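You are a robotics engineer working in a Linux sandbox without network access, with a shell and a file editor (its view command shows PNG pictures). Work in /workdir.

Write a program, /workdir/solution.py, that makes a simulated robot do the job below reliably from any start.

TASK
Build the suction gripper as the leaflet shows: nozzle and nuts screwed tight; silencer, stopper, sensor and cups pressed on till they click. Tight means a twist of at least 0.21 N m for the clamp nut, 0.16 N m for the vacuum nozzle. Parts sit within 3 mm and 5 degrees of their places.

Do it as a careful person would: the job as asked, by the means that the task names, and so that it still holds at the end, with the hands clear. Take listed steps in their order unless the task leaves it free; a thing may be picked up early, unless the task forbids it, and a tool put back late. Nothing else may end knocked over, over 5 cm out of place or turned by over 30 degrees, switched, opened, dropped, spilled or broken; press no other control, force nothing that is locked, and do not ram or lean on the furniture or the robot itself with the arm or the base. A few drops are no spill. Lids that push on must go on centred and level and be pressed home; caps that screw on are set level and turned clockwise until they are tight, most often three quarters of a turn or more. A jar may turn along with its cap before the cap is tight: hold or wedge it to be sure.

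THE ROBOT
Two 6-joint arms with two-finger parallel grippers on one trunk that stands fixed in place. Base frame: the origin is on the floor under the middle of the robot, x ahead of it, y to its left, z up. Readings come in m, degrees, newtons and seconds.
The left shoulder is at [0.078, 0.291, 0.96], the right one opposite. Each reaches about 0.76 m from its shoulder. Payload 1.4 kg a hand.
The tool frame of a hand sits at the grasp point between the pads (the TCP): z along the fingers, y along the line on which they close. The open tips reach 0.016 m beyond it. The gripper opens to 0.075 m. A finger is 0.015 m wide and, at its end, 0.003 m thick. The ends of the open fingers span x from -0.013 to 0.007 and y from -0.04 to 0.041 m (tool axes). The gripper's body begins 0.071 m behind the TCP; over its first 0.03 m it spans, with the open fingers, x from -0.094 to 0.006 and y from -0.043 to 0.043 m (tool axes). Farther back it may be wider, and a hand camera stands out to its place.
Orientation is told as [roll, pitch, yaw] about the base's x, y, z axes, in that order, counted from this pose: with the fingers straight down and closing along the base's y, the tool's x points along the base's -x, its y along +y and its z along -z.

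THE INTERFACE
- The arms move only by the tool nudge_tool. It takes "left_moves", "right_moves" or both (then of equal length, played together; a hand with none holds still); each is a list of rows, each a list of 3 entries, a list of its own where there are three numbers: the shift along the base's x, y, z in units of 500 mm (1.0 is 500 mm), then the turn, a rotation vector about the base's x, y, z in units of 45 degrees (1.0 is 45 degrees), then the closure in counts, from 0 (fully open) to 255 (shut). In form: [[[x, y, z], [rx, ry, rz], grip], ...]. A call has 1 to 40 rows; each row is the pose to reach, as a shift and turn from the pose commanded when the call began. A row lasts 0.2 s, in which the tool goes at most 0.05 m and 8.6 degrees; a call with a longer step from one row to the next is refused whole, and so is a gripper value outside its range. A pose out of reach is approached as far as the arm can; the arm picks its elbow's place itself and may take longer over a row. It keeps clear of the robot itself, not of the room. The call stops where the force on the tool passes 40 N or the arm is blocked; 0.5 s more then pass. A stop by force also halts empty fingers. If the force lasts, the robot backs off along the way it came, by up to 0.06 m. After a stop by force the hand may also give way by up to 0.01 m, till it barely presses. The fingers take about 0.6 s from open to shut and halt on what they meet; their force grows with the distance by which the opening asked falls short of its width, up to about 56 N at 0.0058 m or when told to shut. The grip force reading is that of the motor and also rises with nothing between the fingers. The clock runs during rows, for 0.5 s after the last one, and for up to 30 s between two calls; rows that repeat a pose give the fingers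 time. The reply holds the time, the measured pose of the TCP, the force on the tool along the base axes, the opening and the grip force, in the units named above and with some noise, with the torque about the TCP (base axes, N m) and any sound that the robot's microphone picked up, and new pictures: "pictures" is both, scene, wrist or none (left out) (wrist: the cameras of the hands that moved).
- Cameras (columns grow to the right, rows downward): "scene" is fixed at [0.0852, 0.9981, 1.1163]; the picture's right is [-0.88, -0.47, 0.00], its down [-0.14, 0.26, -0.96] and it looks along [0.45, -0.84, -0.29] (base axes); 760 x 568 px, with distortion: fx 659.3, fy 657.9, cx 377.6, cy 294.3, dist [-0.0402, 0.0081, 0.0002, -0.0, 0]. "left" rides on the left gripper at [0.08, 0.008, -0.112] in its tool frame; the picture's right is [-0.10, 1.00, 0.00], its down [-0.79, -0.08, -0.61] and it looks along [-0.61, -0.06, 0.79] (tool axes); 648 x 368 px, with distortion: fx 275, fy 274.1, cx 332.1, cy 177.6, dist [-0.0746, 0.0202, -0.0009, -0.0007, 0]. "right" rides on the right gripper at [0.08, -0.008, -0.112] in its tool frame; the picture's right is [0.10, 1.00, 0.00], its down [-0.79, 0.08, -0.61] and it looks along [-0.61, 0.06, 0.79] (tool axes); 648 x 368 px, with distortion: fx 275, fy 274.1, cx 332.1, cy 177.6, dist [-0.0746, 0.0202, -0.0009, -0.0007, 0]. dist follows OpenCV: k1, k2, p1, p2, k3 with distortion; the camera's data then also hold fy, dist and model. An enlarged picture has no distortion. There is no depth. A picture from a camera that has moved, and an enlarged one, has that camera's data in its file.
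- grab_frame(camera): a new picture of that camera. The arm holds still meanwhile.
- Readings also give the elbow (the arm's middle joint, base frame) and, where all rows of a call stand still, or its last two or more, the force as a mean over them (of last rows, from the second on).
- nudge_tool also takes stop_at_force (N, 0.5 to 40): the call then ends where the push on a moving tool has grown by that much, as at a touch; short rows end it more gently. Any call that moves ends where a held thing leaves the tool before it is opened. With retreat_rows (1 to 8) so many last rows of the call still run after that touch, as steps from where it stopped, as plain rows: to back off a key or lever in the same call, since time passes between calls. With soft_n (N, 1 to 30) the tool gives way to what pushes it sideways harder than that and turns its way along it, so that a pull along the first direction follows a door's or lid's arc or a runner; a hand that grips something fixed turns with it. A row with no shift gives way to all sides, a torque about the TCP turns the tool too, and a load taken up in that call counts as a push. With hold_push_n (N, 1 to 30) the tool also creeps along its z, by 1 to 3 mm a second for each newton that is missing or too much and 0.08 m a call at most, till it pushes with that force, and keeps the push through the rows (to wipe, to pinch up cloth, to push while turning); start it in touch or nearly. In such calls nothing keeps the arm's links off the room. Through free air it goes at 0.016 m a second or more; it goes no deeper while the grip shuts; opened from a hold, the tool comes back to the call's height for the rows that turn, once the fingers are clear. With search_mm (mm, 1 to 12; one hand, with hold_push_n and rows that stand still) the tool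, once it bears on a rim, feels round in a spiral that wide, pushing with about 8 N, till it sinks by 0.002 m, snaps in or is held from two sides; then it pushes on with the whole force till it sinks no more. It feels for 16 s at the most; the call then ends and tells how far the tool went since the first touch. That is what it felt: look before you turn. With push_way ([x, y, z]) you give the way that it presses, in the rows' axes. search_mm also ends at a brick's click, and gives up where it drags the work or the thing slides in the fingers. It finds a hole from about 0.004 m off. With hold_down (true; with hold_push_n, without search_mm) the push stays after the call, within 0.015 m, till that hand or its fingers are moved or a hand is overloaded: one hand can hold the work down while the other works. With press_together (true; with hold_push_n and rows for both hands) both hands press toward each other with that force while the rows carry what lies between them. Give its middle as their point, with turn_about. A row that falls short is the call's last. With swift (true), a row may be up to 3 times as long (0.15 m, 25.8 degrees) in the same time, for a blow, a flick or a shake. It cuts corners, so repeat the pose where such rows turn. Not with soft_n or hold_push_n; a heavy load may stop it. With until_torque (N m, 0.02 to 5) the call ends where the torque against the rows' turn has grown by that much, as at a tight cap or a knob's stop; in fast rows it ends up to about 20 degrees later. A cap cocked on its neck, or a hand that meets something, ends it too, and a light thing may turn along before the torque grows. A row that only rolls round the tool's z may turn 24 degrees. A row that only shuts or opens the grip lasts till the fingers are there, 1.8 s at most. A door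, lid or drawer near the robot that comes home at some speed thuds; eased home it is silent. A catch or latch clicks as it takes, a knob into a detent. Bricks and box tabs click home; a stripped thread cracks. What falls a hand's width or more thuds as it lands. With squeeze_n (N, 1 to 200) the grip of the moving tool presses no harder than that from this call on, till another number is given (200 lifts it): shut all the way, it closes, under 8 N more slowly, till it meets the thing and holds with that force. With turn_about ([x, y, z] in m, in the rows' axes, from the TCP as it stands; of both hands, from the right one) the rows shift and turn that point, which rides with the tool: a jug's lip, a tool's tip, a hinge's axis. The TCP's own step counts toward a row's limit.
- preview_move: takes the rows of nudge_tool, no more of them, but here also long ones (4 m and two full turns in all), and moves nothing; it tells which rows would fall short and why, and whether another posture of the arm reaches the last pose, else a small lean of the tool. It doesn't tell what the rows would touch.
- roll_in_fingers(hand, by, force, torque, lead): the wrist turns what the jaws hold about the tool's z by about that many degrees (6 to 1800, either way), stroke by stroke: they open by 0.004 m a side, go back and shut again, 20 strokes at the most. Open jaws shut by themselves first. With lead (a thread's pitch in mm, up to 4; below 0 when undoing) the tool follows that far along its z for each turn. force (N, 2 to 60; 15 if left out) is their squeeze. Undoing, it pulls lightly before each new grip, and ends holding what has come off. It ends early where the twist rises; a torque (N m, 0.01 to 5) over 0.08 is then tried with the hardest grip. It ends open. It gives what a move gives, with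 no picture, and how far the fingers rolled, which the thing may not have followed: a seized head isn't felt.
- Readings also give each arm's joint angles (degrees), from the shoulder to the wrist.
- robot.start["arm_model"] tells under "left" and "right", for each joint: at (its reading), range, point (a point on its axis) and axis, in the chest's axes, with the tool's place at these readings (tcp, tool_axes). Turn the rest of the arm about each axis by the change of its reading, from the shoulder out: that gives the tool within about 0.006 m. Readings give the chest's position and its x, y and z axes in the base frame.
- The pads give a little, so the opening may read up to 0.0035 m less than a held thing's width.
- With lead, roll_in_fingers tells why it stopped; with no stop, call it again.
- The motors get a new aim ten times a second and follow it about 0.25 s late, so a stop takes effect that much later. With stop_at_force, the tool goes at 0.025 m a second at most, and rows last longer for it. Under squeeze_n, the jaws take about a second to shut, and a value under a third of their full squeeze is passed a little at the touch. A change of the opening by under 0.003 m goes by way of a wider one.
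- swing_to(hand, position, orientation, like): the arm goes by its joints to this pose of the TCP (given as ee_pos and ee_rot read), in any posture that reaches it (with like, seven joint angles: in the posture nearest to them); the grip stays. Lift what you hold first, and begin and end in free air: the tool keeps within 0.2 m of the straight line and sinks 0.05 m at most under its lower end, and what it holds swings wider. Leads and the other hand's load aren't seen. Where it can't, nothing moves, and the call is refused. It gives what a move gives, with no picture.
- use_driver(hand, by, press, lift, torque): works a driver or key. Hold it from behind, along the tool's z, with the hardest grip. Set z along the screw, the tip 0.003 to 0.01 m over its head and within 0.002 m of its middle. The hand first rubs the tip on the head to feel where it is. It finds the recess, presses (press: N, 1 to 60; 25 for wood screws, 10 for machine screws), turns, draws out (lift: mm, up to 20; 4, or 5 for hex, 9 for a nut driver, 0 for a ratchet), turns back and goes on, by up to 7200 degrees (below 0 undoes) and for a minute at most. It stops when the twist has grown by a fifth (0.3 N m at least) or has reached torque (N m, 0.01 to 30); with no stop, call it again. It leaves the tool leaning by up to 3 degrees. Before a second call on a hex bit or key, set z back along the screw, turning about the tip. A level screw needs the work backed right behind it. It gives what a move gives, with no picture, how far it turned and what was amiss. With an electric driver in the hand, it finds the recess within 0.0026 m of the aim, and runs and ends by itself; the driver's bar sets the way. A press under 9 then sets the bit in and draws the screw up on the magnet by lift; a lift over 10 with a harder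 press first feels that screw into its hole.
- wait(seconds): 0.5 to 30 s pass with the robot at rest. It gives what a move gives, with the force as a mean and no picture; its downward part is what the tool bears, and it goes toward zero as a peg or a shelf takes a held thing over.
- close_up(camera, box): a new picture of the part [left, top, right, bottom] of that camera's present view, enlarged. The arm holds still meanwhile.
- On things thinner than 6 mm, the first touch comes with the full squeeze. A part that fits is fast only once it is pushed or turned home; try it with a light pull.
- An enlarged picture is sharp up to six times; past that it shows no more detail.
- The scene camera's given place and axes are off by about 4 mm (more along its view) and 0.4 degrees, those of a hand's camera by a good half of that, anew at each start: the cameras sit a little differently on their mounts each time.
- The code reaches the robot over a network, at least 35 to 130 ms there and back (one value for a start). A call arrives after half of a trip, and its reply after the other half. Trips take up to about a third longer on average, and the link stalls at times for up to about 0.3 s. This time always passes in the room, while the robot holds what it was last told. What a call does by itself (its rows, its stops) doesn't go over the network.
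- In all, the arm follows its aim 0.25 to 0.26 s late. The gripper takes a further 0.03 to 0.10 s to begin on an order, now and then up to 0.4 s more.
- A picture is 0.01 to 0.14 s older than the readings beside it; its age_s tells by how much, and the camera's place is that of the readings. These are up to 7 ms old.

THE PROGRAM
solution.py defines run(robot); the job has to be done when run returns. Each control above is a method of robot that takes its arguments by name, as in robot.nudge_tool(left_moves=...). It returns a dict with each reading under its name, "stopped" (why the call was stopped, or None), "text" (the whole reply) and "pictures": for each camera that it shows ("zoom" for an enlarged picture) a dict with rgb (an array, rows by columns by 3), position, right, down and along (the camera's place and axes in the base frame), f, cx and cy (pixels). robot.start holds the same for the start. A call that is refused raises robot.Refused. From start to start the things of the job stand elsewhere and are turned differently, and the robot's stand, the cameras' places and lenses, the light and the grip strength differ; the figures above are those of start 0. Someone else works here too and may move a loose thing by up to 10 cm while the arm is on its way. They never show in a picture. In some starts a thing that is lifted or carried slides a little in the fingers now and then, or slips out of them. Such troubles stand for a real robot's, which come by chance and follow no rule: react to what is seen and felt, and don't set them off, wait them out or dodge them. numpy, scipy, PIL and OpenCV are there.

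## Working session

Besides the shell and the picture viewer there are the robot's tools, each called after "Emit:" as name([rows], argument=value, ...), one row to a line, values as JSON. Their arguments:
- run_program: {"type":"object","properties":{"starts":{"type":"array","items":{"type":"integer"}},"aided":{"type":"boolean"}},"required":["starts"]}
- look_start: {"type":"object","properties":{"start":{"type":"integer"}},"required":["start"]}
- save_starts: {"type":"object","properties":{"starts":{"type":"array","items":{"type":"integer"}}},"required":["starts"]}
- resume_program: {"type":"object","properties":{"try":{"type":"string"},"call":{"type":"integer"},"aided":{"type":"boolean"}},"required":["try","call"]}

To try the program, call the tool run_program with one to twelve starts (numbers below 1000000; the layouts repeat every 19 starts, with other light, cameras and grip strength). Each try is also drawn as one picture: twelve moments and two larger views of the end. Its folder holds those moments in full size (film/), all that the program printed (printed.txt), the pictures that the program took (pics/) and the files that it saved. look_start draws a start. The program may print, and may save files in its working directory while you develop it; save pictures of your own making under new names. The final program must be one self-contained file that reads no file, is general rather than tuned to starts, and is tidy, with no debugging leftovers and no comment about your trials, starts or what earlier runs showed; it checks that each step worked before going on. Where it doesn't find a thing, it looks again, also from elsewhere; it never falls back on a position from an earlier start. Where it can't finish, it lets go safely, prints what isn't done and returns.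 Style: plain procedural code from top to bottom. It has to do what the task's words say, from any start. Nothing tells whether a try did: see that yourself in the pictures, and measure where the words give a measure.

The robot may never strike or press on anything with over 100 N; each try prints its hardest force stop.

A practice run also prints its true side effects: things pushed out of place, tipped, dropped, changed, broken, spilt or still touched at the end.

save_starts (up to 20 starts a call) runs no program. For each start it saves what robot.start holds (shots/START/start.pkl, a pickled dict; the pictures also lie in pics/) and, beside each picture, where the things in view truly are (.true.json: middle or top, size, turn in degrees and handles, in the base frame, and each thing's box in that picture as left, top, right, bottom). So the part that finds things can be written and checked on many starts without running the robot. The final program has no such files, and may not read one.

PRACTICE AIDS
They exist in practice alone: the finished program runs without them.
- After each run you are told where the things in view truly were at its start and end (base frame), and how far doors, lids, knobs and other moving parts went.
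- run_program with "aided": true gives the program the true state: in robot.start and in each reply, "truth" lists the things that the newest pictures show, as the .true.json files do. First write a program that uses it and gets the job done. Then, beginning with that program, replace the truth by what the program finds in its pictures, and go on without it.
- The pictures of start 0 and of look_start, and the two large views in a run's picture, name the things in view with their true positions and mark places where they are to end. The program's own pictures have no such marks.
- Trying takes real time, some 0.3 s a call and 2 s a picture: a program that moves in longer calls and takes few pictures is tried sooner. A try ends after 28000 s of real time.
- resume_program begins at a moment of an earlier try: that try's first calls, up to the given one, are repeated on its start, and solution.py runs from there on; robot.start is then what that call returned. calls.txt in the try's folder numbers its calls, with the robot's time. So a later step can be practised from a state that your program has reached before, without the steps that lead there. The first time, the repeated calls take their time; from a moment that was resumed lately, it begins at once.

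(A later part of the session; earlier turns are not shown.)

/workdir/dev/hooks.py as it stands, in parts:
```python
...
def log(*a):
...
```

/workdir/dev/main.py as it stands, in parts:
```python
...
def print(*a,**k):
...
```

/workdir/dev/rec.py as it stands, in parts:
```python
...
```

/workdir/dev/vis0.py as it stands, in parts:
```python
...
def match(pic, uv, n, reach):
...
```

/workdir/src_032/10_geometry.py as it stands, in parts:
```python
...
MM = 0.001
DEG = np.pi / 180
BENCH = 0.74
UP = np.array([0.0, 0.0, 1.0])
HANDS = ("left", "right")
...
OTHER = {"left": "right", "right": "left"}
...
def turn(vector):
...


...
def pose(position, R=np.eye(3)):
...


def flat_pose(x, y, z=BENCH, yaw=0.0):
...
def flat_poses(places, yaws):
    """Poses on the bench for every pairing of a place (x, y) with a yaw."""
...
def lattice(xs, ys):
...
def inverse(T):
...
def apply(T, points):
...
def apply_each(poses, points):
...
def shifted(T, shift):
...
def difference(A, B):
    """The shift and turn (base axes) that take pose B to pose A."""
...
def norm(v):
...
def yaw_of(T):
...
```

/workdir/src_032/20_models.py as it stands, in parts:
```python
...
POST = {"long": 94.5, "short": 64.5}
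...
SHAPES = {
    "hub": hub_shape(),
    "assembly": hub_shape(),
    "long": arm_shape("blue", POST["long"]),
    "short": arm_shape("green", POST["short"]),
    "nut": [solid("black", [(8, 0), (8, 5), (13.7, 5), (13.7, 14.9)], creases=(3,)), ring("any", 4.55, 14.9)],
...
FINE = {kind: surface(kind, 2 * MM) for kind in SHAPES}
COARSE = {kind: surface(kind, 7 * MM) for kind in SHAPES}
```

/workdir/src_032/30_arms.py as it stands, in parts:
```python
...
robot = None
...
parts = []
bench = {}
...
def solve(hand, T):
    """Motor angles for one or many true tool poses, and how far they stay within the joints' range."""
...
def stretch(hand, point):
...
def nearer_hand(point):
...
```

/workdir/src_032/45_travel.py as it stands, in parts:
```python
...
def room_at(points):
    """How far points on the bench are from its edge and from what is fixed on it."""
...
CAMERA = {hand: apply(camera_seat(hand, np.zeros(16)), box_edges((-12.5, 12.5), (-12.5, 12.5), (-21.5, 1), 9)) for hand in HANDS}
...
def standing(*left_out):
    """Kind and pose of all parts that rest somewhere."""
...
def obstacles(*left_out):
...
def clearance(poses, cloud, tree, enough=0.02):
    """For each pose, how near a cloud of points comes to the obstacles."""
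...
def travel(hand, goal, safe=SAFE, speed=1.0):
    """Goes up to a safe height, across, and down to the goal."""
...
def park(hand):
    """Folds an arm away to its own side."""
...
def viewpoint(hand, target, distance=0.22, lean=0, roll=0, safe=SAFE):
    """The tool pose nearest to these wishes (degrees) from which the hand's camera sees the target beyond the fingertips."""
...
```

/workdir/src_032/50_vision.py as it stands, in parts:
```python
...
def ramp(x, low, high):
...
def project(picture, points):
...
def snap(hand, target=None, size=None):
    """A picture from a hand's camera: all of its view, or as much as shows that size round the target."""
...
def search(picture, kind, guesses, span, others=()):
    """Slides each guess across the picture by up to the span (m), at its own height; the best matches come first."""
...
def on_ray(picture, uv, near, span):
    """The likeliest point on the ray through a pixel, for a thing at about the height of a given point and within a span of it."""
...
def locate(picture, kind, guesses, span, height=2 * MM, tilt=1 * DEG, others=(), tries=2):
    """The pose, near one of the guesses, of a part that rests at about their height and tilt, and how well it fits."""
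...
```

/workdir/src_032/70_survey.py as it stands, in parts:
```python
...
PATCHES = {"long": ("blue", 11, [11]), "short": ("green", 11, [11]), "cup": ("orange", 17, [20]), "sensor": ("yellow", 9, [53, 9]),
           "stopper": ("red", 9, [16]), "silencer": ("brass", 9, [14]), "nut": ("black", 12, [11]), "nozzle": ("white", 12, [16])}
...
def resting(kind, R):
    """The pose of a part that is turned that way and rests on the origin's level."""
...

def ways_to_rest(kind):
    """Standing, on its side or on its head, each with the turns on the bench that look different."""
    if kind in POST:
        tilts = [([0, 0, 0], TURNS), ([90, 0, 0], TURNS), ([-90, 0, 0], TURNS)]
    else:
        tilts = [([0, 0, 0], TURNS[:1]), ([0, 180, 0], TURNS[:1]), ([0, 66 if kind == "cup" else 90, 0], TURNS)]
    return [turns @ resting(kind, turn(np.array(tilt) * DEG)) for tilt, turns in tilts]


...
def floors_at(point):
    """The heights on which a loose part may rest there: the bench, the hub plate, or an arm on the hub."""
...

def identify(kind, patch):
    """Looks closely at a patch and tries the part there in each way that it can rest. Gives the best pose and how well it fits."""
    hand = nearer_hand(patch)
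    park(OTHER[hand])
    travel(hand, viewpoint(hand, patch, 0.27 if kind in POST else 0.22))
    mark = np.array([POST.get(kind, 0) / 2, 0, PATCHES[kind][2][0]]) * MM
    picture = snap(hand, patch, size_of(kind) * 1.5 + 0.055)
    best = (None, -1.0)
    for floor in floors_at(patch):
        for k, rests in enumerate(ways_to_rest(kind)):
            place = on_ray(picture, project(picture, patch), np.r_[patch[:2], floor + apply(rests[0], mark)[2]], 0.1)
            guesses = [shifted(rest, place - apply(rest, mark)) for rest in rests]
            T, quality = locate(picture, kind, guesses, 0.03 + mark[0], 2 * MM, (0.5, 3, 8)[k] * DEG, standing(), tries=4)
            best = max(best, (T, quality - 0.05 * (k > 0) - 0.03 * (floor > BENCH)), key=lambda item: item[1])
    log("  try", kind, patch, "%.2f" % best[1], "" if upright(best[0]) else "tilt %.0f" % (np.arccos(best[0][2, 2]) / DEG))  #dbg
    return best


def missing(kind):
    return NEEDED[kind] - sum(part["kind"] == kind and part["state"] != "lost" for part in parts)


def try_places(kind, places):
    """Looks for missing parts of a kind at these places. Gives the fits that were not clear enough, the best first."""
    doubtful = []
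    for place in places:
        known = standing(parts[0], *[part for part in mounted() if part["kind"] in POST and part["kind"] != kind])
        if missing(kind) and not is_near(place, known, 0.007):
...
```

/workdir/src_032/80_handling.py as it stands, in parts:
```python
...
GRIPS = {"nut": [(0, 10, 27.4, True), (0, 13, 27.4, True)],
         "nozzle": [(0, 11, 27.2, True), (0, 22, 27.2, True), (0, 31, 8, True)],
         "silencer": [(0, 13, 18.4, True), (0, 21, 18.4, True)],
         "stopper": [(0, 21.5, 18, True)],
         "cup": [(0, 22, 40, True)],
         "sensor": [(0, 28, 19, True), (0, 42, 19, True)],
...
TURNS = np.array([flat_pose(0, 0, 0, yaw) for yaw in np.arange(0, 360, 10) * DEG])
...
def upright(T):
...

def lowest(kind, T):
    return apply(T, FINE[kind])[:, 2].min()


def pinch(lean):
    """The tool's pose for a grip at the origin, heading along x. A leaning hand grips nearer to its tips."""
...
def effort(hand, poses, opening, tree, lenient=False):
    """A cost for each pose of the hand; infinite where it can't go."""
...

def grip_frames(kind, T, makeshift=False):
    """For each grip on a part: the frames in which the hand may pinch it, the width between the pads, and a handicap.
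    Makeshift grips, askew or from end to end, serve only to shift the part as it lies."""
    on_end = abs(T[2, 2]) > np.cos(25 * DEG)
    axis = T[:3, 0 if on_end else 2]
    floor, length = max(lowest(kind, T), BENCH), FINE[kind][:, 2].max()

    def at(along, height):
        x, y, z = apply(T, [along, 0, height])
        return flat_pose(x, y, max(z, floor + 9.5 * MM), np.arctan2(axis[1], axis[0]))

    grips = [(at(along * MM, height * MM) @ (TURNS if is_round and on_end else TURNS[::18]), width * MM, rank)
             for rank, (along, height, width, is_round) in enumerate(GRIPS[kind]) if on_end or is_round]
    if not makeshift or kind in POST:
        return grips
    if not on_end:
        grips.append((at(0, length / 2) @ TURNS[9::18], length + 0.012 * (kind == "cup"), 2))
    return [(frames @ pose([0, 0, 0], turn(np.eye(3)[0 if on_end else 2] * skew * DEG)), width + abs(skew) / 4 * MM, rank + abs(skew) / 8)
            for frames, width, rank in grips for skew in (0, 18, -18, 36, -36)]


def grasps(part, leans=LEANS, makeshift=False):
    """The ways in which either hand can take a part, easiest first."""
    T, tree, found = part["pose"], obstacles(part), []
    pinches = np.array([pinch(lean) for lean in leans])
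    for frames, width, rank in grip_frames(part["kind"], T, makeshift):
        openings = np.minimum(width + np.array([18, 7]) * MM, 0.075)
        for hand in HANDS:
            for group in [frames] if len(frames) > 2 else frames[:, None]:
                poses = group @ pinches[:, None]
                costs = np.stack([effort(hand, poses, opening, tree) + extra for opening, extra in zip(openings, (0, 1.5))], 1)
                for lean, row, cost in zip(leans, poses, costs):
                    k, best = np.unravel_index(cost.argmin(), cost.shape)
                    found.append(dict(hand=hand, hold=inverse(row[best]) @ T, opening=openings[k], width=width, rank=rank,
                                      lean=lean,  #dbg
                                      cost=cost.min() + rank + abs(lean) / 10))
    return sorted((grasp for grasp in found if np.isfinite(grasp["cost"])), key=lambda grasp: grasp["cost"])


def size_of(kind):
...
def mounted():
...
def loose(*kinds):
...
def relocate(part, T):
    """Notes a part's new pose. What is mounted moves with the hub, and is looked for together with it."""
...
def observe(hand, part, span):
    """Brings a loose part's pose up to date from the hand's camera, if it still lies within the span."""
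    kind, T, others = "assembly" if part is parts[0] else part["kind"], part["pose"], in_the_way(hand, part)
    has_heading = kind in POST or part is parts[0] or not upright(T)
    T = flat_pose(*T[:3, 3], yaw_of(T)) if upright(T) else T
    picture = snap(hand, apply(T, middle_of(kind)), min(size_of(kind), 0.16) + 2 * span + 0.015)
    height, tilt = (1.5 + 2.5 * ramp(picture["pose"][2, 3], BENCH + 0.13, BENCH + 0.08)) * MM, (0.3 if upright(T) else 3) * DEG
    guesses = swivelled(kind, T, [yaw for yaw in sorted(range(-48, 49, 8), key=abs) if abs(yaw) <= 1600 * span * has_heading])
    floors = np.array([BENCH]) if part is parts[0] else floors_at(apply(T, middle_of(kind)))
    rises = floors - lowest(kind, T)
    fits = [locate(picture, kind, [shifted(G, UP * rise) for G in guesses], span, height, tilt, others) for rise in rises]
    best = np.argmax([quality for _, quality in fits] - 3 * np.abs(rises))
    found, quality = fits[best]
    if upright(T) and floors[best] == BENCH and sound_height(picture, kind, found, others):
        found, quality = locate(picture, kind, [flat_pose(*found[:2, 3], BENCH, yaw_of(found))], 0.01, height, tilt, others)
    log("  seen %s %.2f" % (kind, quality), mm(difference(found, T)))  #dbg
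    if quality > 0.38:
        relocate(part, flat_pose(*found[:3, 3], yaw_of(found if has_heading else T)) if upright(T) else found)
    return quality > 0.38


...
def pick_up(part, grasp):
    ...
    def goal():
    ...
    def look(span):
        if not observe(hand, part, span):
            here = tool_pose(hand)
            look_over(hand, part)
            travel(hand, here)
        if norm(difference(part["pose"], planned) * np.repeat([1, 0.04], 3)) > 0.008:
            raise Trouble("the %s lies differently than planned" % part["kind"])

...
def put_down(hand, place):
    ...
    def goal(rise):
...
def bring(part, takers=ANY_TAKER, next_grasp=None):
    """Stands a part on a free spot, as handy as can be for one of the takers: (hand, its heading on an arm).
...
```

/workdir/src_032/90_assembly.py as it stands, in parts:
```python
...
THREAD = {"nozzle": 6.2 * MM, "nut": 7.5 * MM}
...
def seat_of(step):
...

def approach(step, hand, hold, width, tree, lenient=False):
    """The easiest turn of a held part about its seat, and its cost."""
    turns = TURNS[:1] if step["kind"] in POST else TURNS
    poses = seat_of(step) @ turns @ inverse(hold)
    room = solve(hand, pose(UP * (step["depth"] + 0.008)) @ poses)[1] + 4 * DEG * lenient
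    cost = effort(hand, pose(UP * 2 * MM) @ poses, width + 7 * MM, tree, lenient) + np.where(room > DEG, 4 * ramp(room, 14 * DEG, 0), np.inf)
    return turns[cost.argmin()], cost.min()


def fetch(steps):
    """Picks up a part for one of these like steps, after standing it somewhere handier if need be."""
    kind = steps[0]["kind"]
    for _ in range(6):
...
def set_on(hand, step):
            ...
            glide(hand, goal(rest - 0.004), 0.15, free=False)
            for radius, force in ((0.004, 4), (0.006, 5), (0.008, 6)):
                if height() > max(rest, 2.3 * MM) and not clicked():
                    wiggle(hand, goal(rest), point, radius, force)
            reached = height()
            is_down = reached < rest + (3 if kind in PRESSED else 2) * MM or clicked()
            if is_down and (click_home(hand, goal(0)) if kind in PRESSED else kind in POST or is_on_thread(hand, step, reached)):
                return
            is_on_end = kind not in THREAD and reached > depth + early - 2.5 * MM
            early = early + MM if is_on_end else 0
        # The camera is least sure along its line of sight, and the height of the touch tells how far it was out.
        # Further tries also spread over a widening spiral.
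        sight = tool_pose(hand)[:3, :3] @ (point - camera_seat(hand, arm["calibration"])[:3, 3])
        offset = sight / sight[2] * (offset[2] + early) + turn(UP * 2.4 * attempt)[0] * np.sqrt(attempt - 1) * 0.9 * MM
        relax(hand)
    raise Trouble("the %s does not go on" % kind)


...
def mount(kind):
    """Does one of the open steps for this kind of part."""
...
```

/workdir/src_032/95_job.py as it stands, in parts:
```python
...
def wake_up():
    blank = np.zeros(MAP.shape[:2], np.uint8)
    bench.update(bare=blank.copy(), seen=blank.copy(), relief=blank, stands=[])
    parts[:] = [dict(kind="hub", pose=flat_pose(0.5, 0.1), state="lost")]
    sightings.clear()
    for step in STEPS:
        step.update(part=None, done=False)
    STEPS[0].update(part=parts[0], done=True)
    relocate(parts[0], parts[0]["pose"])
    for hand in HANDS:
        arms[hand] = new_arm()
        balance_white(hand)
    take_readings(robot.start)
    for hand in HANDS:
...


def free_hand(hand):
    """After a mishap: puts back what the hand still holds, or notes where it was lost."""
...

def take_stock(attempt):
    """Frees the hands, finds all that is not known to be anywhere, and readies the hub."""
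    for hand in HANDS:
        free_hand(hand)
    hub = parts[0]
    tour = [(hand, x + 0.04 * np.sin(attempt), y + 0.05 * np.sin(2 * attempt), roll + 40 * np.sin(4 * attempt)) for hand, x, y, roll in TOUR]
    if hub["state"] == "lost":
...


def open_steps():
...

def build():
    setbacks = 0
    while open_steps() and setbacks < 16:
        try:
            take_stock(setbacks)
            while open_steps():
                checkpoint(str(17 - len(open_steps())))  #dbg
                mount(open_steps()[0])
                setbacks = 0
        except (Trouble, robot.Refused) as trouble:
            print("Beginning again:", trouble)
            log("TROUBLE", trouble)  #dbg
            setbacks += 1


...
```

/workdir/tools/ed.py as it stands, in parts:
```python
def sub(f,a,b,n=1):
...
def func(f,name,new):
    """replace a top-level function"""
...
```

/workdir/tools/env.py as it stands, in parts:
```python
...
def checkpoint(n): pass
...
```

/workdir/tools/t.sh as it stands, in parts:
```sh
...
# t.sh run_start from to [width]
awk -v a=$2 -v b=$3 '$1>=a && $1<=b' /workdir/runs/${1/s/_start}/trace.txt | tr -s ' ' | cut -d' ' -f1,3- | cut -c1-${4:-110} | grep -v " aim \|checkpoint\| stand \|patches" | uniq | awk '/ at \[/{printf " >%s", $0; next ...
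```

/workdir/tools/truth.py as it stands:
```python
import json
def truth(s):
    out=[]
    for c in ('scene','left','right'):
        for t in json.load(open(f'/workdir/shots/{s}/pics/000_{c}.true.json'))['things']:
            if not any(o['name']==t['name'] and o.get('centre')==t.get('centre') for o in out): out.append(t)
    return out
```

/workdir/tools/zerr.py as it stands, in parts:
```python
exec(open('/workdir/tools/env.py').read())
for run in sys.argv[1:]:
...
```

```bash
cd /workdir && cat > tools/margin.py <<'E'
exec(open('/workdir/tools/env.py').read())
import glob,re,collections
R=collections.defaultdict(list)
for d in sorted(glob.glob('runs/02[27]_*')+glob.glob('runs/03[2-9]_*')):
    try: L=load_log(d[5:])
    except Exception as e: continue
    for line in open(d+'/trace.txt'):
        if 'checkpoint survey' in line: break
        m=re.match(r'(\d+) \S+ +try (\w+) \[.*\] ([\d.-]+)',line)
        if m and float(m[3])>0.5:
            F=L[int(m[1])][2].get('fits',[])
            q=[f['quality'] for f in F]
            if len(q)>=3: R[m[2]].append((q[0]-q[1],q[0]-q[2],q[0],d[5:].replace('_start','s')+':'+m[1]))
for k,v in R.items():
    print(k,len(v),'upright q pct',np.percentile([a[2] for a in v],[0,5,50]).round(2))
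    print('   vs head',[(round(a[0],2),round(a[2],2),a[3]) for a in sorted(v)[:4]])
    print('   vs side',[(round(a[1],2),round(a[2],2),a[3]) for a in sorted(v,key=lambda a:a[1])[:4]])
E
python3 tools/margin.py; grep -n "sensor" runs/032_start87/trace.txt | head -5
cat > tools/cupel.py <<'E'
exec(open('/workdir/tools/env.py').read())
import glob,re
rows=[]
for d in sorted(glob.glob('runs/027_*')+glob.glob('runs/03[2-9]_*')):
    L=load_log(d[5:]); st=None
    for line in open(d+'/trace.txt'):
        n=int(line.split()[0]) if line[0].isdigit() else 0
        m=re.search(r"pick (\w+) .*'lean': (-?\d+)",line)
        if m: kind,lean,st,att=m[1],int(m[2]),None,0
        if ' aim ' in line and st is None:
            st=n; r=L[n][2]; hand=L[n][1]['camera']
            k=n
            while hand+'_joint angles' not in L[k][2]: k-=1
            el=L[k][2][hand+'_joint angles'][3]; aim=float(line.split('[')[1].split()[0])
        if ' from ' in line: att+=1
        if st and ('heard snap' in line or 'TROUBLE' in line) and kind=='cup':
            rows.append((lean,el,n-st,att,'TROUBLE' in line,aim)); st=None
rows=np.array(rows,float)
for lo,hi in((30,42),(42,48),(48,54),(54,62),(62,120)):
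    for le in (0,7,14,21,28):
        r=rows[(rows[:,1]>=lo)&(rows[:,1]<hi)&(rows[:,0]==le)]
        if len(r): print(lo,hi,'lean',le,'n',len(r),'calls %.0f max %.0f att %.2f trouble %d aim %.1f'%(r[:,2].mean(),r[:,2].max(),r[:,3].mean(),r[:,4].sum(),r[:,5].mean()))
E
python3 tools/cupel.py
```

```text
long 72 upright q pct [0.65 0.66 0.77]
   vs head [(np.float64(0.14), np.float64(0.66), '022s44:72'), (np.float64(0.16), np.float64(0.71), '022s44:70'), (np.float64(0.2), np.float64(0.78), '027s61:73'), (np.float64(0.21), np.float64(0.76), '032s82:72')]
   vs side [(np.float64(0.06), np.float64(0.78), '022s50:71'), (np.float64(0.06), np.float64(0.67), '032s82:70'), (np.float64(0.07), np.float64(0.66), '022s44:72'), (np.float64(0.08), np.float64(0.71), '022s53:74')]
short 72 upright q pct [0.62 0.66 0.8 ]
   vs head [(np.float64(0.13), np.float64(0.82), '032s78:75'), (np.float64(0.15), np.float64(0.65), '032s79:76'), (np.float64(0.16), np.float64(0.86), '022s38:77'), (np.float64(0.17), np.float64(0.87), '032s76:77')]
   vs side [(np.float64(0.12), np.float64(0.67), '027s71:74'), (np.float64(0.14), np.float64(0.65), '032s79:76'), (np.float64(0.14), np.float64(0.67), '032s127:77'), (np.float64(0.14), np.float64(0.66), '027s108:77')]
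cup 143 upright q pct [0.24 0.83 0.92]
   vs head [(np.float64(-0.0), np.float64(0.42), '027s74:89'), (np.float64(0.03), np.float64(0.25), '027s108:88'), (np.float64(0.07), np.float64(0.24), '032s127:88'), (np.float64(0.58), np.float64(0.81), '032s79:85')]
   vs side [(np.float64(-0.7), np.float64(0.24), '032s127:88'), (np.float64(-0.7), np.float64(0.25), '027s108:88'), (np.float64(-0.4), np.float64(0.42), '027s74:89'), (np.float64(-0.12), np.float64(0.83), '022s56:85')]
sensor 52 upright q pct [0.16 0.38 0.62]
   vs head [(np.float64(0.01), np.float64(0.21), '027s68:90'), (np.float64(0.04), np.float64(0.16), '022s49:90'), (np.float64(0.05), np.float64(0.22), '032s87:90'), (np.float64(0.17), np.float64(0.57), '032s82:87')]
   vs side [(np.float64(-0.55), np.float64(0.21), '027s68:90'), (np.float64(-0.55), np.float64(0.16), '022s49:90'), (np.float64(-0.52), np.float64(0.22), '032s87:90'), (np.float64(0.16), np.float64(0.59), '027s74:91')]
stopper 36 upright q pct [0.71 0.74 0.84]
   vs head [(np.float64(0.09), np.float64(0.78), '032s91:92'), (np.float64(0.12), np.float64(0.84), '027s62:100'), (np.float64(0.13), np.float64(0.77), '022s43:94'), (np.float64(0.14), np.float64(0.75), '027s65:89')]
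   vs side [(np.float64(0.13), np.float64(0.82), '032s76:96'), (np.float64(0.16), np.float64(0.82), '022s38:97'), (np.float64(0.17), np.float64(0.82), '027s73:100'), (np.float64(0.18), np.float64(0.83), '032s79:89')]
silencer 36 upright q pct [0.71 0.73 0.83]
   vs head [(np.float64(0.14), np.float64(0.77), '032s126:97'), (np.float64(0.15), np.float64(0.71), '022s38:101'), (np.float64(0.18), np.float64(0.73), '032s82:101'), (np.float64(0.19), np.float64(0.8), '027s107:102')]
   vs side [(np.float64(0.13), np.float64(0.79), '032s66:121'), (np.float64(0.17), np.float64(0.72), '027s74:95'), (np.float64(0.17), np.float64(0.83), '027s66:113'), (np.float64(0.19), np.float64(0.8), '032s79:91')]
nut 144 upright q pct [0.54 0.81 0.87]
   vs head [(np.float64(0.12), np.float64(0.54), '022s50:114'), (np.float64(0.13), np.float64(0.81), '027s61:99'), (np.float64(0.17), np.float64(0.8), '027s65:100'), (np.float64(0.18), np.float64(0.79), '027s67:104')]
   vs side [(np.float64(-0.01), np.float64(0.54), '022s50:114'), (np.float64(0.08), np.float64(0.86), '027s74:105'), (np.float64(0.08), np.float64(0.84), '027s107:109'), (np.float64(0.09), np.float64(0.79), '027s67:104')]
nozzle 35 upright q pct [0.69 0.75 0.86]
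   vs head [(np.float64(-0.1), np.float64(0.69), '032s78:108'), (np.float64(0.05), np.float64(0.88), '027s62:116'), (np.float64(0.07), np.float64(0.82), '022s40:108'), (np.float64(0.1), np.float64(0.88), '032s94:110')]
   vs side [(np.float64(0.07), np.float64(0.84), '032s87:108'), (np.float64(0.09), np.float64(0.83), '032s92:104'), (np.float64(0.09), np.float64(0.75), '027s66:124'), (np.float64(0.09), np.float64(0.84), '022s49:108')]
14:88 198s patches sensor [0.4  0.35 0.19 0.15]
15:90 203s   try sensor [ 0.5  -0.11  0.75] 0.69 tilt 90
494:1287 2610s bring sensor to [ 0.36 -0.27] yaw -100 tilt 90 cost 4.8
495:1287 2610s pick sensor [ 0.45 -0.11  0.75] {'hand': 'right', 'lean': 0, 'rank': 0.0} 0.6
496:1291 2628s   seen sensor 0.69 [-0.92  1.59  0.61 -0.01  0.16 -0.04]
30 42 lean 14 n 1 calls 22 max 22 att 1.00 trouble 1 aim 5.6
30 42 lean 28 n 3 calls 25 max 35 att 1.00 trouble 0 aim 1.5
42 48 lean 7 n 5 calls 13 max 20 att 1.00 trouble 0 aim 0.2
42 48 lean 28 n 2 calls 26 max 31 att 1.50 trouble 0 aim -1.6
48 54 lean 0 n 3 calls 18 max 23 att 1.00 trouble 0 aim -0.8
48 54 lean 7 n 1 calls 13 max 13 att 1.00 trouble 0 aim -0.8
48 54 lean 14 n 1 calls 9 max 9 att 1.00 trouble 0 aim -0.8
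48 54 lean 21 n 2 calls 14 max 15 att 1.00 trouble 0 aim 0.4
48 54 lean 28 n 3 calls 22 max 38 att 1.33 trouble 0 aim -1.7
54 62 lean 0 n 5 calls 16 max 27 att 1.20 trouble 0 aim -1.1
54 62 lean 7 n 3 calls 12 max 14 att 1.00 trouble 0 aim -0.4
54 62 lean 14 n 6 calls 13 max 25 att 1.00 trouble 0 aim -0.5
54 62 lean 21 n 2 calls 15 max 16 att 1.00 trouble 0 aim -0.5
54 62 lean 28 n 3 calls 8 max 12 att 1.00 trouble 0 aim -0.6
62 120 lean 0 n 23 calls 13 max 21 att 1.09 trouble 0 aim -0.8
62 120 lean 14 n 2 calls 19 max 21 att 1.00 trouble 0 aim 1.7
62 120 lean 21 n 5 calls 13 max 18 att 1.00 trouble 0 aim 0.7
62 120 lean 28 n 8 calls 16 max 28 att 1.00 trouble 0 aim -0.2
```

```bash
cd /workdir && cat src/45_travel.py
```

```text
# ---------------------------------------------------------------- keeping clear

SAFE = BENCH + 0.09
CELL = 0.002
MAP = lattice(0.1 + CELL * np.arange(450), -0.85 + CELL * np.arange(850)).reshape(450, 850, 2)


def cells_of(points):
    cells = np.clip(np.rint((points[..., :2] - MAP[0, 0]) / CELL), 0, np.array(MAP.shape[:2]) - 1).astype(int)
    return cells[..., 0], cells[..., 1]


def room_at(points):
    """How far points on the bench are from its edge and from what is fixed on it."""
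    return bench["room"][cells_of(points)]


def altitude(points):
    """The least height of each set of points, counted lower where something tall stands under them."""
    return (points[..., 2] - bench["relief"][cells_of(points)]).min(-1)


def box_edges(x, y, z, step):
    axes = [np.linspace(a, b, int(abs(b - a) / step) + 2) for a, b in (x, y, z)]
    points = np.stack(np.meshgrid(*axes), -1).reshape(-1, 3)
    return points[((points == points.min(0)) | (points == points.max(0))).any(1)] * MM


def finger_cloud(opening):
    points = []
    for z in (15.5, 12, 8, 3, -3, -10, -18, -27, -38, -50, -62):
        far = np.interp(-z, [-15.5, -2, 9, 28, 62], [-3, -14, -23, -37, -60])
        thick = np.interp(-z, [-15.5, 13, 50, 62], [2.7, 7.3, 23.4, 29])
        points += [finger_point(x, t, z, side, opening) for x in np.linspace(far, 7.3, 4) for t in (0, thick) for side in (-1, 1)]
    return np.array(points)


BODY = np.vstack([box_edges((-94, 6), (-52, 52), (-68, -100), 22), box_edges((-80, -8), (-36, 36), (-125, -200), 30),
                  box_edges((0, 60), (-8, 8), (-116, -126), 20)])
CAMERA = {hand: apply(camera_seat(hand, np.zeros(16)), box_edges((-12.5, 12.5), (-12.5, 12.5), (-21.5, 1), 9)) for hand in HANDS}


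def hand_cloud(hand, opening, load=None):
    """Points on a hand, and on what it holds: (kind, pose in the tool's frame)."""
    held = [apply(load[1], COARSE[load[0]])] if load else []
    return np.vstack([finger_cloud(opening), BODY, CAMERA[hand], *held])


def present_cloud(hand):
    part = arms[hand]["load"]
    return hand_cloud(hand, arms[hand]["opening"], part and (part["kind"], part["in hand"]))


def standing(*left_out):
    """Kind and pose of all parts that rest somewhere."""
    return [(part["kind"], part["pose"]) for part in parts
            if part["state"] not in ("held", "lost") and not any(part is other for other in left_out)]


def obstacles(*left_out):
    return cKDTree(np.vstack([bench["fixtures"]] + [apply(T, FINE[kind]) for kind, T in standing(*left_out)]))


def clearance(poses, cloud, tree, enough=0.02):
    """For each pose, how near a cloud of points comes to the obstacles."""
    points = apply_each(poses, cloud)
    near = points[..., 2] < tree.maxes[2] + enough
    distance = np.full(near.shape, enough)
    distance[near] = np.minimum(tree.query(points[near], distance_upper_bound=enough)[0], enough)
    return distance.min(1)


def raised(hand, q, rise):
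    """Motor angles that put the tool higher, leaning it no more than the joints require."""
    if rise <= 0:
        return q
    T = shifted(tool_pose(hand, q), UP * rise)
    across = np.cross(unit((T[:3, 3] - BASE[hand]) * [1, 1, 0]), UP)
    leans = np.arange(-30, 61, 2) * DEG
    options, room = solve(hand, np.array([nudged(T, np.r_[0, 0, 0, across * lean]) for lean in leans]))
    room = np.minimum(room, options[:, 2] - min(q[2], EASY_ELBOW))
    return np.clip(options[np.argmin(np.abs(leans) - 30 * np.minimum(room, 0))], LOWEST, HIGHEST)


def above(hand, T, rise):
    return tool_pose(hand, raised(hand, solve(hand, T)[0], rise))


def travel(hand, goal, safe=SAFE, speed=1.0):
    """Goes up to a safe height, across, and down to the goal."""
    arm, cloud = arms[hand], present_cloud(hand)

    def depth(q):
        return safe - altitude(apply(tool_pose(hand, q), cloud))

    def climb(q):
        return [raised(hand, q, depth(q) * share) for share in np.linspace(0, 1, 6)]

    if arm["adrift"]:
        up = climb(arm["joints"])
        bent = up[-1] + max(0, 50 * DEG - up[-1][2]) * np.array([0, -0.7, 1, -0.3, 0, 0])
        follow(hand, up + [raised(hand, bent, depth(bent) + 0.05)], 0.6, free=False)
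        anchor(hand, np.clip(arm["joints"], LOWEST, HIGHEST))
    up, down = climb(arm["joints"]), climb(np.clip(solve(hand, goal)[0], LOWEST, HIGHEST))[::-1]
    follow(hand, up + [raised(hand, q, depth(q)) for q in np.linspace(up[-1], down[0], 12)] + down, speed)


def park(hand):
    """Folds an arm away to its own side."""
    if not arms[hand]["parked"]:
        travel(hand, tool_pose(hand, np.array([35 * SIDE[hand], 8, 105, 60, 0, 0]) * DEG))
        arms[hand]["parked"] = True


def viewpoint(hand, target, distance=0.22, lean=0, roll=0, safe=SAFE):
    """The tool pose nearest to these wishes (degrees) from which the hand's camera sees the target beyond the fingertips."""
    seat = camera_seat(hand, arms[hand]["calibration"])
    heading = bearing(hand, target)
    choices = np.array([(d, a, b) for d in distance + np.arange(0, 0.3, 0.02) for a in lean + np.arange(-30, 51, 5) for b in (roll, roll / 2)])
    poses = np.array([pose(target, hand_axes(heading, a * DEG) @ turn(UP * b * DEG)) @ pose(-apply(seat, [0, -0.3 * d, 0.95 * d])) for d, a, b in choices])
    points = apply_each(poses, present_cloud(hand))
    q, room = solve(hand, poses)
    room = np.min([room - 3 * DEG, q[:, 2] - EASY_ELBOW, 10 * (altitude(points) - safe), 10 * own_clearance(points)], axis=0)
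    cost = np.abs(choices - [distance, lean, roll]) @ [300, 1, 0.5] + 1e3 * (room < 0) * (1 - room)
    return poses[cost.argmin()]


def own_clearance(points):
    """How far each set of points stays from the robot's platform."""
    return np.maximum(points[..., 0] - 0.16, points[..., 2] - 0.93).min(-1)
```

```bash
cd /workdir && cat > /tmp/e.py <<'E'
exec(open('tools/ed.py').read())
func('70','ways_to_rest','''def ways_to_rest(kind):
    """Standing, on its side or, if that is broad enough, on its head; each with the turns on the bench that look different."""
    if kind in POST:
        tilts = [([0, 0, 0], TURNS), ([90, 0, 0], TURNS), ([-90, 0, 0], TURNS)]
    else:
        tilts = [([0, 0, 0], TURNS[:1]), ([0, 66 if kind == "cup" else 90, 0], TURNS)] + [([0, 180, 0], TURNS[:1])] * (kind != "nozzle")
    return [turns @ resting(kind, turn(np.array(tilt) * DEG)) for tilt, turns in tilts]
''')
func('70','identify','''def identify(kind, patch):
    """Looks closely at a patch and tries the part there in each way that it can rest, also from other sides if two ways fit alike.
    Gives the best pose and how well it fits."""
    hand = nearer_hand(patch)
    mark = np.array([POST.get(kind, 0) / 2, 0, PATCHES[kind][2][0]]) * MM

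    def fit(picture, rests, floor):
        place = on_ray(picture, project(picture, patch), np.r_[patch[:2], floor + apply(rests[0], mark)[2]], 0.1)
        guesses = [shifted(rest, place - apply(rest, mark)) for rest in rests]
        tilt = np.interp(rests[0, 2, 2], [-1, -0.5, 0.5, 1], [3, 8, 8, 0.5]) * DEG
        T, quality = locate(picture, kind, guesses, 0.03 + mark[0], 2 * MM, tilt, standing(), tries=4)
        return T, quality - 0.05 * (not upright(rests[0])) - 0.03 * (floor > BENCH)

    park(OTHER[hand])
    scores = []
    for roll in (0, 70, -70):
        travel(hand, viewpoint(hand, patch, 0.27 if kind in POST else 0.22, 0, roll))
        picture = snap(hand, patch, size_of(kind) * 1.5 + 0.055)
        fits = [max((fit(picture, rests, floor) for floor in floors_at(patch)), key=lambda item: item[1]) for rests in ways_to_rest(kind)]
        scores.append([score for _, score in fits])
        second, best = np.sort(np.mean(scores, axis=0))[-2:]
        if best < 0.42 or best > second + 0.08:
            break
    T = fits[np.mean(scores, axis=0).argmax()][0]
    log("  try", kind, patch, "%.2f" % best, "" if upright(T) else "tilt %.0f" % (np.arccos(T[2, 2]) / DEG), np.array(scores) if len(scores) > 1 else "")  #dbg
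    return T, best
''')
sub('80','''    has_heading = kind in POST or part is parts[0] or not upright(T)
''','''    has_heading = kind in POST or part is parts[0] or not is_on_end(T)
''')
sub('80','''        relocate(part, flat_pose(*found[:3, 3], yaw_of(found if has_heading else T)) if upright(T) else found)
''','''        found = found if has_heading else pose(found[:3, 3], T[:3, :3])
        relocate(part, flat_pose(*found[:3, 3], yaw_of(found)) if upright(T) else found)
''')
sub('80','''def lowest(kind, T):''','''def is_on_end(T):
    return abs(T[2, 2]) > np.cos(20 * DEG)


def lowest(kind, T):''')
sub('80','on_end = abs(T[2, 2]) > np.cos(25 * DEG)','on_end = is_on_end(T)')
sub('90','''            is_on_end = kind not in THREAD and reached > depth + early - 2.5 * MM
            early = early + MM if is_on_end else 0''','''            is_perched = kind not in THREAD and reached > depth + early - 2.5 * MM
            early = early + MM if is_perched else 0''')
sub('80','''        if norm(difference(part["pose"], planned) * np.repeat([1, 0.04], 3)) > 0.008:
''','''        change = norm(difference(part["pose"], planned) * np.repeat([1, 0.04], 3))
        if change > 0.016 or (change > 0.008 and np.isinf(effort(hand, goal(), grasp["opening"], obstacles(part)))):
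''')
sub('80','''cost=cost.min() + rank + abs(lean) / 10))''','''cost=cost.min() + rank + abs(lean) / 10 + variety()))''')
sub('80','''def grip_frames(''','''def variety(count=None):
    """Chance costs that grow with the setbacks in a row, so that a choice which keeps failing gives way to others."""
    return bench["dice"].uniform(0, 2 * np.clip(bench["setbacks"] - 1, 0, 3), count)


def grip_frames(''')
func('90','approach','''def approach(step, hand, hold, width, tree, lenient=False):
    """The easiest turn of a held part about its seat, and its cost. A bent elbow and a clear view count in its favour."""
    turns = TURNS[:1] if step["kind"] in POST else TURNS
    poses = seat_of(step) @ turns @ inverse(hold)
    hovering = pose(UP * (step["depth"] + 0.008)) @ poses
    q, room = solve(hand, hovering)
    room = room + 4 * DEG * lenient
    sight = np.linspace(CAMERA[hand].mean(0), apply(hold, UP * 0.01), 20)
    cost = effort(hand, pose(UP * 2 * MM) @ poses, width + 7 * MM, tree, lenient) + np.where(room > DEG, 4 * ramp(room, 14 * DEG, 0), np.inf)
    cost += 6 * ramp(clearance(hovering, sight, tree), 0.012, 0.004) + 3 * ramp(q[:, 2], 50 * DEG, 35 * DEG) + variety(len(turns))
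    return turns[cost.argmin()], cost.min()
''')
sub('95','''relief=blank, stands=[])''','''relief=blank, stands=[], setbacks=0, dice=np.random.default_rng(0))''')
sub('95','''def take_stock(attempt):
    """Frees the hands, finds all that is not known to be anywhere, and readies the hub."""
    for hand in HANDS:
        free_hand(hand)
    hub = parts[0]
''','''def take_stock():
    """Frees the hands, finds all that is not known to be anywhere, and readies the hub.
    After several setbacks in a row it doubts what it knows of the loose parts, and finds them all anew."""
    for hand in HANDS:
        free_hand(hand)
    hub, attempt = parts[0], bench["setbacks"]
    if attempt % 5 == 4:
        parts[1:] = mounted()
''')
func('95','build','''def build():
    while open_steps() and bench["setbacks"] < 20:
        try:
            take_stock()
            while open_steps():
                checkpoint(str(17 - len(open_steps())))  #dbg
                mount(open_steps()[0])
                bench["setbacks"] = 0
        except (Trouble, robot.Refused) as trouble:
            print("Beginning again:", trouble)
            log("TROUBLE", trouble)  #dbg
            bench["setbacks"] += 1
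''')
E
python3 /tmp/e.py; cat tools/build.py; ls dev; cat dev/head*.py 2>/dev/null | head -80
```

```text
# build.py final | build.py [dev files] [state.pkl] [stop=NAME]
import sys, glob, base64, zlib
src=''.join(open(f).read() for f in sorted(glob.glob('/workdir/src/*.py')))
A=sys.argv[1:]
if A==['final']:
    out=''.join(l for l in src.splitlines(True) if not l.rstrip().endswith('#dbg'))
else:
    st=[f for f in A if f.endswith('.pkl')]; stop=[f[5:] for f in A if f.startswith('stop=')]
    out=src+'\n'+''.join(open('/workdir/'+f).read() for f in ['dev/rec.py','dev/hooks.py','dev/main.py']+[f for f in A if f.endswith('.py')])
    out+='\nSTOP=%r\nSTATE=%r\n'%(stop[0] if stop else None,base64.b64encode(zlib.compress(open(st[0],'rb').read())) if st else None)
open('/workdir/solution.py','w').write(out); compile(out,'solution.py','exec')
aid.py
base0.py
base1.py
drops.py
e1.py
e2.py
e3.py
far.py
hooks.py
lost.py
main.py
peek.txt
rec.py
sing.py
vis0.py
```

```bash
cd /workdir && cat dev/hooks.py dev/main.py dev/drops.py dev/lost.py; grep -n checkpoint runs/032_start94/trace.txt | tr '\n' ';' | cut -c1-900; ls runs/032_start79/state*; grep -n checkpoint runs/032_start79/trace.txt | tr '\n' ';'
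```

```text
np.set_printoptions(precision=2, suppress=True, linewidth=200)
def show(picture, kind, T, quality, others=()):
    robot.log[picture['call']][2].setdefault('fits', []).append(dict(kind=kind, T=T, quality=quality, others=list(others), shape=[(p['kind'],inverse(parts[0]['pose'])@p['pose']) for p in mounted()],
        **{k: picture[k] for k in ('hand', 'joints', 'tool', 'opening', 'pose', 'f', 'centre')}, tint=arms[picture['hand']]['tint']))
def mm(d): return np.array(d) / ([MM] * 3 + [DEG] * 3)[:len(d)]
def log(*a):
    r=[l[2] for l in robot.log[-6:] if 't' in l[2]]
    with open('trace.txt','a') as f: print(len(robot.log)-1,'%.0fs'%(r[-1]['t'] if r else 0),*a,file=f)
import traceback, builtins
def print(*a,**k):
    if not str(a[0]).startswith('Beginning'): builtins.print(*a,**k)
_run,_wake=run,wake_up
def wake_up():
    if not STATE: return _wake()
    import base64,zlib
    a,p,b,s,lens,st=pickle.loads(zlib.decompress(base64.b64decode(STATE)))
    for x,y in zip(STEPS,st): x.update(part=y['part'],done=y['done'])
    arms.update({h:dict(new_arm(),**a[h]) for h in a}); parts[:]=p; bench.update(b); sightings[:]=s
    bench['room']=bench['room']*MM; bench['relief']=bench['relief']*MM
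    relocate(parts[0],parts[0]['pose'])
    robot.start=dict(robot.start,pictures={h:dict(lens[h],rgb=np.zeros((368,648,3),'u1')) for h in HANDS})
    take_readings(robot.wait(seconds=0.5))
def checkpoint(name):
    take_readings(robot.wait(seconds=0.5))
    lens={h:{k:v for k,v in robot.start['pictures'][h].items() if k!='rgb'} for h in HANDS}
    b=dict(bench,**{k:np.clip(np.rint(bench[k]/MM),0,255).astype('u1') for k in ('room','relief')})
    pickle.dump((arms,parts,b,sightings,lens,STEPS),open('state_%s.pkl'%name,'wb'))
    log('== checkpoint',name)
    if name==STOP: raise KeyboardInterrupt
def run(r):
    global robot
    robot=Rec(r)
    try: _run(robot)
    except KeyboardInterrupt: pass
    except Exception:
        log(traceback.format_exc()); print("CRASH",traceback.format_exc()[-100:])
    finally:
        robot.save(); log('end',open_steps())
        print('troubles',open('trace.txt').read().count('TROUBLE'))
def set_up_hub(): bench['reserved']=apply(parts[0]['pose'],footprint(COARSE['hub']))[:,:2]
ALL=[(h,a) for h in HANDS for a in (0,np.pi)]
def right_it(kind):
    for n in range(5):
        try:
            take_stock(0)
            bad=[p for p in parts if p['kind']==kind and (not upright(p['pose']) or min(stretch(h,p['pose'][:3,3]) for h in HANDS)>.69)]
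            if not bad: log('RIGHTED',kind,'missing',missing(kind)); return
            bring(bad[0],ALL)
        except Trouble as t: log('TROUBLE',t)
def build():
    take_stock(0)
    far=[p for p in parts if min(stretch(h,p['pose'][:3,3]) for h in HANDS)>.72]
    if far: return right_it(far[0]['kind'])
    for kind in (['nut','stopper','short','sensor'] if parts[0]['pose'][0,3]>.5 else ['silencer','nozzle','nut','cup']):
        best=None
        for p in parts:
            if p['kind']==kind:
                for g in grasps(p,(-36,-30,-20,0)):
                    if best is None or g['lean']<best[1]['lean']: best=(p,g)
        if not best: continue
        p,g=best; h=g['hand']
        try:
            pick_up(p,g); withdraw(h)
            tree=obstacles(p); S=np.c_[lattice(np.arange(.46,.6,.02),SIDE[h]*np.arange(.1,.5,.02))]; S=np.c_[S,np.full(len(S),BENCH)]
            s=S[np.minimum(tree.query(S)[0],room_at(S)).argmax()]
            travel(h,pose(s+UP*.085,hand_axes(bearing(h,s),80*DEG)),BENCH+.06)
            set_grip(h,.07); arms[h]['load']=None; p.update(state='lost',pose=flat_pose(*s)); log('DROPPED',kind,s)
        except Trouble as t: log('TROUBLE',t)
        right_it(kind)
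_wake2=wake_up
def wake_up():
    _wake2()
    for h in HANDS: arms[h].update(adrift=True,command=arms[h]['joints'],parked=False)
    parts.append(dict(kind='nozzle',state='lost',pose=seat_of(STEPS[1])))
28:111 259s == checkpoint survey;72:184 428s == checkpoint 1;134:353 778s == checkpoint 2;155:390 836s == checkpoint 3;205:508 1009s == checkpoint 4;234:562 1094s == checkpoint 5;256:600 1157s == checkpoint 6;311:791 1514s == checkpoint 7;367:991 1883s == checkpoint 8;423:1176 2240s == checkpoint 9;429:1181 2248s == checkpoint 9;485:1386 2618s == checkpoint 10;510:1427 2684s == checkpoint 11;516:1431 2691s == checkpoint 11;531:1462 2743s == checkpoint 11;544:1492 2794s == checkpoint 11;557:1523 2845s == checkpoint 11;564:1529 2866s == checkpoint 11;579:1561 2924s == checkpoint 11;587:1571 2951s == checkpoint 11;592:1577 2964s == checkpoint 11;598:1583 2985s == checkpoint 11;603:1589 2998s == checkpoint 11;609:1595 3018s == checkpoint 11;614:1601 3031s == checkpoint 11;621:1611 3059s == checkpoint 11;626:1617 3071s == checkpoint 11;638:1641 3124s == checkpoint 11;663:1675 3179s == checkpo
runs/032_start79/state_1.pkl
runs/032_start79/state_10.pkl
runs/032_start79/state_11.pkl
runs/032_start79/state_12.pkl
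runs/032_start79/state_13.pkl
runs/032_start79/state_14.pkl
runs/032_start79/state_15.pkl
runs/032_start79/state_16.pkl
runs/032_start79/state_2.pkl
runs/032_start79/state_3.pkl
runs/032_start79/state_4.pkl
runs/032_start79/state_5.pkl
runs/032_start79/state_6.pkl
runs/032_start79/state_7.pkl
runs/032_start79/state_8.pkl
runs/032_start79/state_9.pkl
runs/032_start79/state_survey.pkl
28:106 245s == checkpoint survey;40:123 283s == checkpoint 1;89:253 549s == checkpoint 2;112:285 610s == checkpoint 3;146:349 718s == checkpoint 4;168:385 785s == checkpoint 5;190:427 861s == checkpoint 6;245:601 1206s == checkpoint 7;299:762 1539s == checkpoint 8;354:947 1895s == checkpoint 9;408:1122 2244s == checkpoint 10;433:1158 2307s == checkpoint 11;467:1214 2401s == checkpoint 12;490:1245 2452s == checkpoint 13;514:1286 2524s == checkpoint 14;541:1326 2597s == checkpoint 15;568:1371 2680s == checkpoint 16;
```

```bash
cd /workdir && sed -i 's/bench.update(b); sightings/bench.update(setbacks=0,dice=np.random.default_rng(0)); bench.update(b); sightings/' dev/main.py && cat > dev/heads.py <<'E'
def mirror(kind):
    H=FINE[kind][:,2].max(); F=pose(UP*H,turn([0,np.pi,0]))
    SHAPES[kind]=[dict(p,frame=F@p['frame']) for p in SHAPES[kind]]
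    FINE[kind]=apply(F,FINE[kind]); COARSE[kind]=apply(F,COARSE[kind])
    GRIPS[kind]=[(a,H/MM-h,w,r) for a,h,w,r in GRIPS[kind]]
    for p in parts:
        if p['kind']==kind: p['pose']=p['pose']@F
def right_it(kind):
    for n in range(7):
        try:
            take_stock()
            bad=[p for p in loose(kind) if not upright(p['pose'])]
            if not bad: log('RIGHTED',kind,'missing',missing(kind)); return
            bring(bad[0])
        except Trouble as t: log('TROUBLE',t)
def lay_arm(p):
    h=nearer_hand(p['pose'][:3,3]); k=p['kind']
    g=dict(hand=h,hold=inverse(flat_pose(POST[k]*MM,0,.026,np.pi/2)@pinch(-38)),opening=.036,width=.014,cost=0)
    bring(p,[(h,np.pi/2)],g)
    tree=obstacles(p)
    P=flat_poses(lattice(np.arange(.4,.7,.02),np.arange(-.6,.6,.02)),np.arange(0,360,10)*DEG)
    sp=apply_each(P,np.outer(np.linspace(0,POST[k]*MM,4),[1,0,0]))
    P=P[np.minimum(cKDTree(np.vstack([tree.data[::5,:2],bench['reserved']])).query(sp[...,:2])[0],room_at(sp)).min(1)>.05]
    P=np.concatenate([P@resting(k,turn([s*np.pi/2,0,0])) for s in(1,-1)])
    c=effort(h,P@inverse(g['hold']),.03,tree); log('lay',c.min(),effort(h,p['pose']@inverse(g['hold']),.036,tree))
    pick_up(p,g); put_down(h,P[c.argmin()])
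def build():
    take_stock()
    for kind in (['nut','cup','short'] if robot.start['pictures']['left']['f']*1000%2<1 else ['stopper','nut','long']):
        p=min(loose(kind),key=lambda p:min(abs(stretch(h,p['pose'][:3,3])-.33) for h in HANDS))
        try:
            if kind in POST: lay_arm(p)
            else:
                mirror(kind)
                try:
                    for n in range(4):
                        if not upright(p['pose']): bring(p)
                finally: mirror(kind)
        except Trouble as t: log('TROUBLE',t)
        log('TURNED',kind,p['pose'][2,2]); p['state']='lost' if p['state']=='loose' else p['state']
        right_it(kind)
E
sed -i "s/robot.start\['pictures'\]\['left'\]\['f'\]\*1000%2<1/bench['stands'][0][0]>.54 and abs(bench['stands'][0][1]-.08)<.03/" dev/heads.py; python3 tools/build.py dev/heads.py
```

```text
(no output)
```

Emit:
run_program(starts=[78,79])

```text
start 78: the program ran to its end; ended at 1135 s after 503 calls; force stops 0; side effects: none; picture: runs/033_start78/film.png
truly, at the start (base frame, m): hub plate middle [0.555, 0.071, 0.759], turned 166.0 degrees; long arm middle [0.508, 0.214, 0.76], turned -1.0 degrees; long arm middle [0.547, 0.409, 0.76], turned 97.0 degrees; short arm middle [0.665, 0.3, 0.76], turned 85.0 degrees; short arm middle [0.561, 0.276, 0.76], turned -25.0 degrees; clamp nut middle [0.42, 0.27, 0.747], turned -26.0 degrees; suction cup middle [0.657, -0.086, 0.753], turned -92.0 degrees; clamp nut middle [0.443, 0.329, 0.747], turned -67.0 degrees; suction cup middle [0.679, -0.204, 0.753], turned -135.0 degrees; clamp nut middle [0.395, 0.061, 0.747], turned 101.0 degrees; suction cup middle [0.34, -0.176, 0.753], turned 169.0 degrees; clamp nut middle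 [0.505, -0.088, 0.747], turned -75.0 degrees; suction cup middle [0.492, -0.359, 0.753], turned 85.0 degrees; vacuum nozzle middle [0.383, -0.048, 0.757], turned -162.0 degrees; silencer middle [0.507, -0.292, 0.752], turned 167.0 degrees; sheet sensor middle [0.483, -0.204, 0.769], turned 128.0 degrees
truly, at the end (base frame, m): hub plate middle [0.422, 0.125, 0.759], turned 156.0 degrees; long arm middle [0.508, 0.214, 0.76], turned -1.0 degrees; long arm middle [0.547, 0.409, 0.76], turned 97.0 degrees; short arm middle [0.665, 0.3, 0.76], turned 85.0 degrees; short arm middle [0.37, 0.558, 0.76], turned 39.0 degrees; clamp nut middle [0.367, 0.453, 0.747], turned 46.0 degrees; suction cup middle [0.657, -0.086, 0.753], turned -92.0 degrees; clamp nut middle [0.443, 0.329, 0.747], turned -67.0 degrees; suction cup middle [0.679, -0.204, 0.753], turned -135.0 degrees; clamp nut middle [0.345, 0.319, 0.747], turned 139.0 degrees; suction cup middle [0.401, -0.462, 0.753], turned -150.0 degrees; clamp nut middle [0.505, -0.088, 0.747], turned -75.0 degrees; suction cup middle [0.492, -0.359, 0.753], turned 85.0 degrees; silencer middle [0.507, -0.292, 0.752], turned 167.0 degrees; sheet sensor middle [0.483, -0.204, 0.769], turned 128.0 degrees; blanking stopper middle [0.537, -0.246, 0.752], turned -116.0 degrees
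Not done: nozzle, long, long, short, short, nut, nut, nut, nut, silencer, stopper, sensor, cup, cup, cup, cup
troubles 0

start 79: the program ran to its end; ended at 754 s after 341 calls; force stops 0; side effects: none; picture: runs/033_start79/film.png
truly, at the start (base frame, m): hub plate middle [0.437, -0.034, 0.759], turned -110.0 degrees; long arm middle [0.608, 0.114, 0.76], turned 106.0 degrees; long arm middle [0.509, 0.321, 0.76], turned 13.0 degrees; short arm middle [0.464, 0.203, 0.76], turned 58.0 degrees; short arm middle [0.3, 0.316, 0.76], turned 15.0 degrees; clamp nut middle [0.295, 0.18, 0.747], turned 59.0 degrees; suction cup middle [0.467, -0.421, 0.753], turned 137.0 degrees; clamp nut middle [0.467, -0.197, 0.747], turned 173.0 degrees; suction cup middle [0.604, -0.548, 0.753], turned -129.0 degrees; clamp nut middle [0.264, -0.155, 0.747], turned -110.0 degrees; suction cup middle [0.604, -0.102, 0.753], turned -79.0 degrees; clamp nut middle [0.283, 0.033, 0.747], turned 98.0 degrees; suction cup middle [0.33, -0.317, 0.753], turned -104.0 degrees; vacuum nozzle middle [0.268, -0.3, 0.757], turned 86.0 degrees; silencer middle [0.631, -0.285, 0.752], turned 147.0 degrees; sheet sensor middle [0.575, -0.012, 0.769], turned -79.0 degrees
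truly, at the end (base frame, m): hub plate middle [0.383, -0.012, 0.759], turned -99.0 degrees; long arm middle [0.608, 0.114, 0.76], turned 106.0 degrees; long arm middle [0.481, 0.404, 0.76], turned 21.0 degrees; short arm middle [0.464, 0.203, 0.76], turned 58.0 degrees; short arm middle [0.3, 0.316, 0.76], turned 15.0 degrees; clamp nut middle [0.295, 0.18, 0.747], turned 59.0 degrees; suction cup middle [0.467, -0.421, 0.753], turned 137.0 degrees; clamp nut middle [0.467, -0.197, 0.747], turned 173.0 degrees; suction cup middle [0.604, -0.548, 0.753], turned -129.0 degrees; clamp nut middle [0.264, -0.155, 0.747], turned -110.0 degrees; suction cup middle [0.604, -0.102, 0.753], turned -79.0 degrees; clamp nut middle [0.368, 0.426, 0.747], turned -91.0 degrees; suction cup middle [0.33, -0.317, 0.753], turned -104.0 degrees; vacuum nozzle middle [0.268, -0.3, 0.757], turned 86.0 degrees; silencer middle [0.631, -0.285, 0.752], turned 147.0 degrees; sheet sensor middle [0.575, -0.012, 0.769], turned -79.0 degrees
Not done: nozzle, long, long, short, short, nut, nut, nut, nut, silencer, stopper, sensor, cup, cup, cup, cup
troubles 1
```

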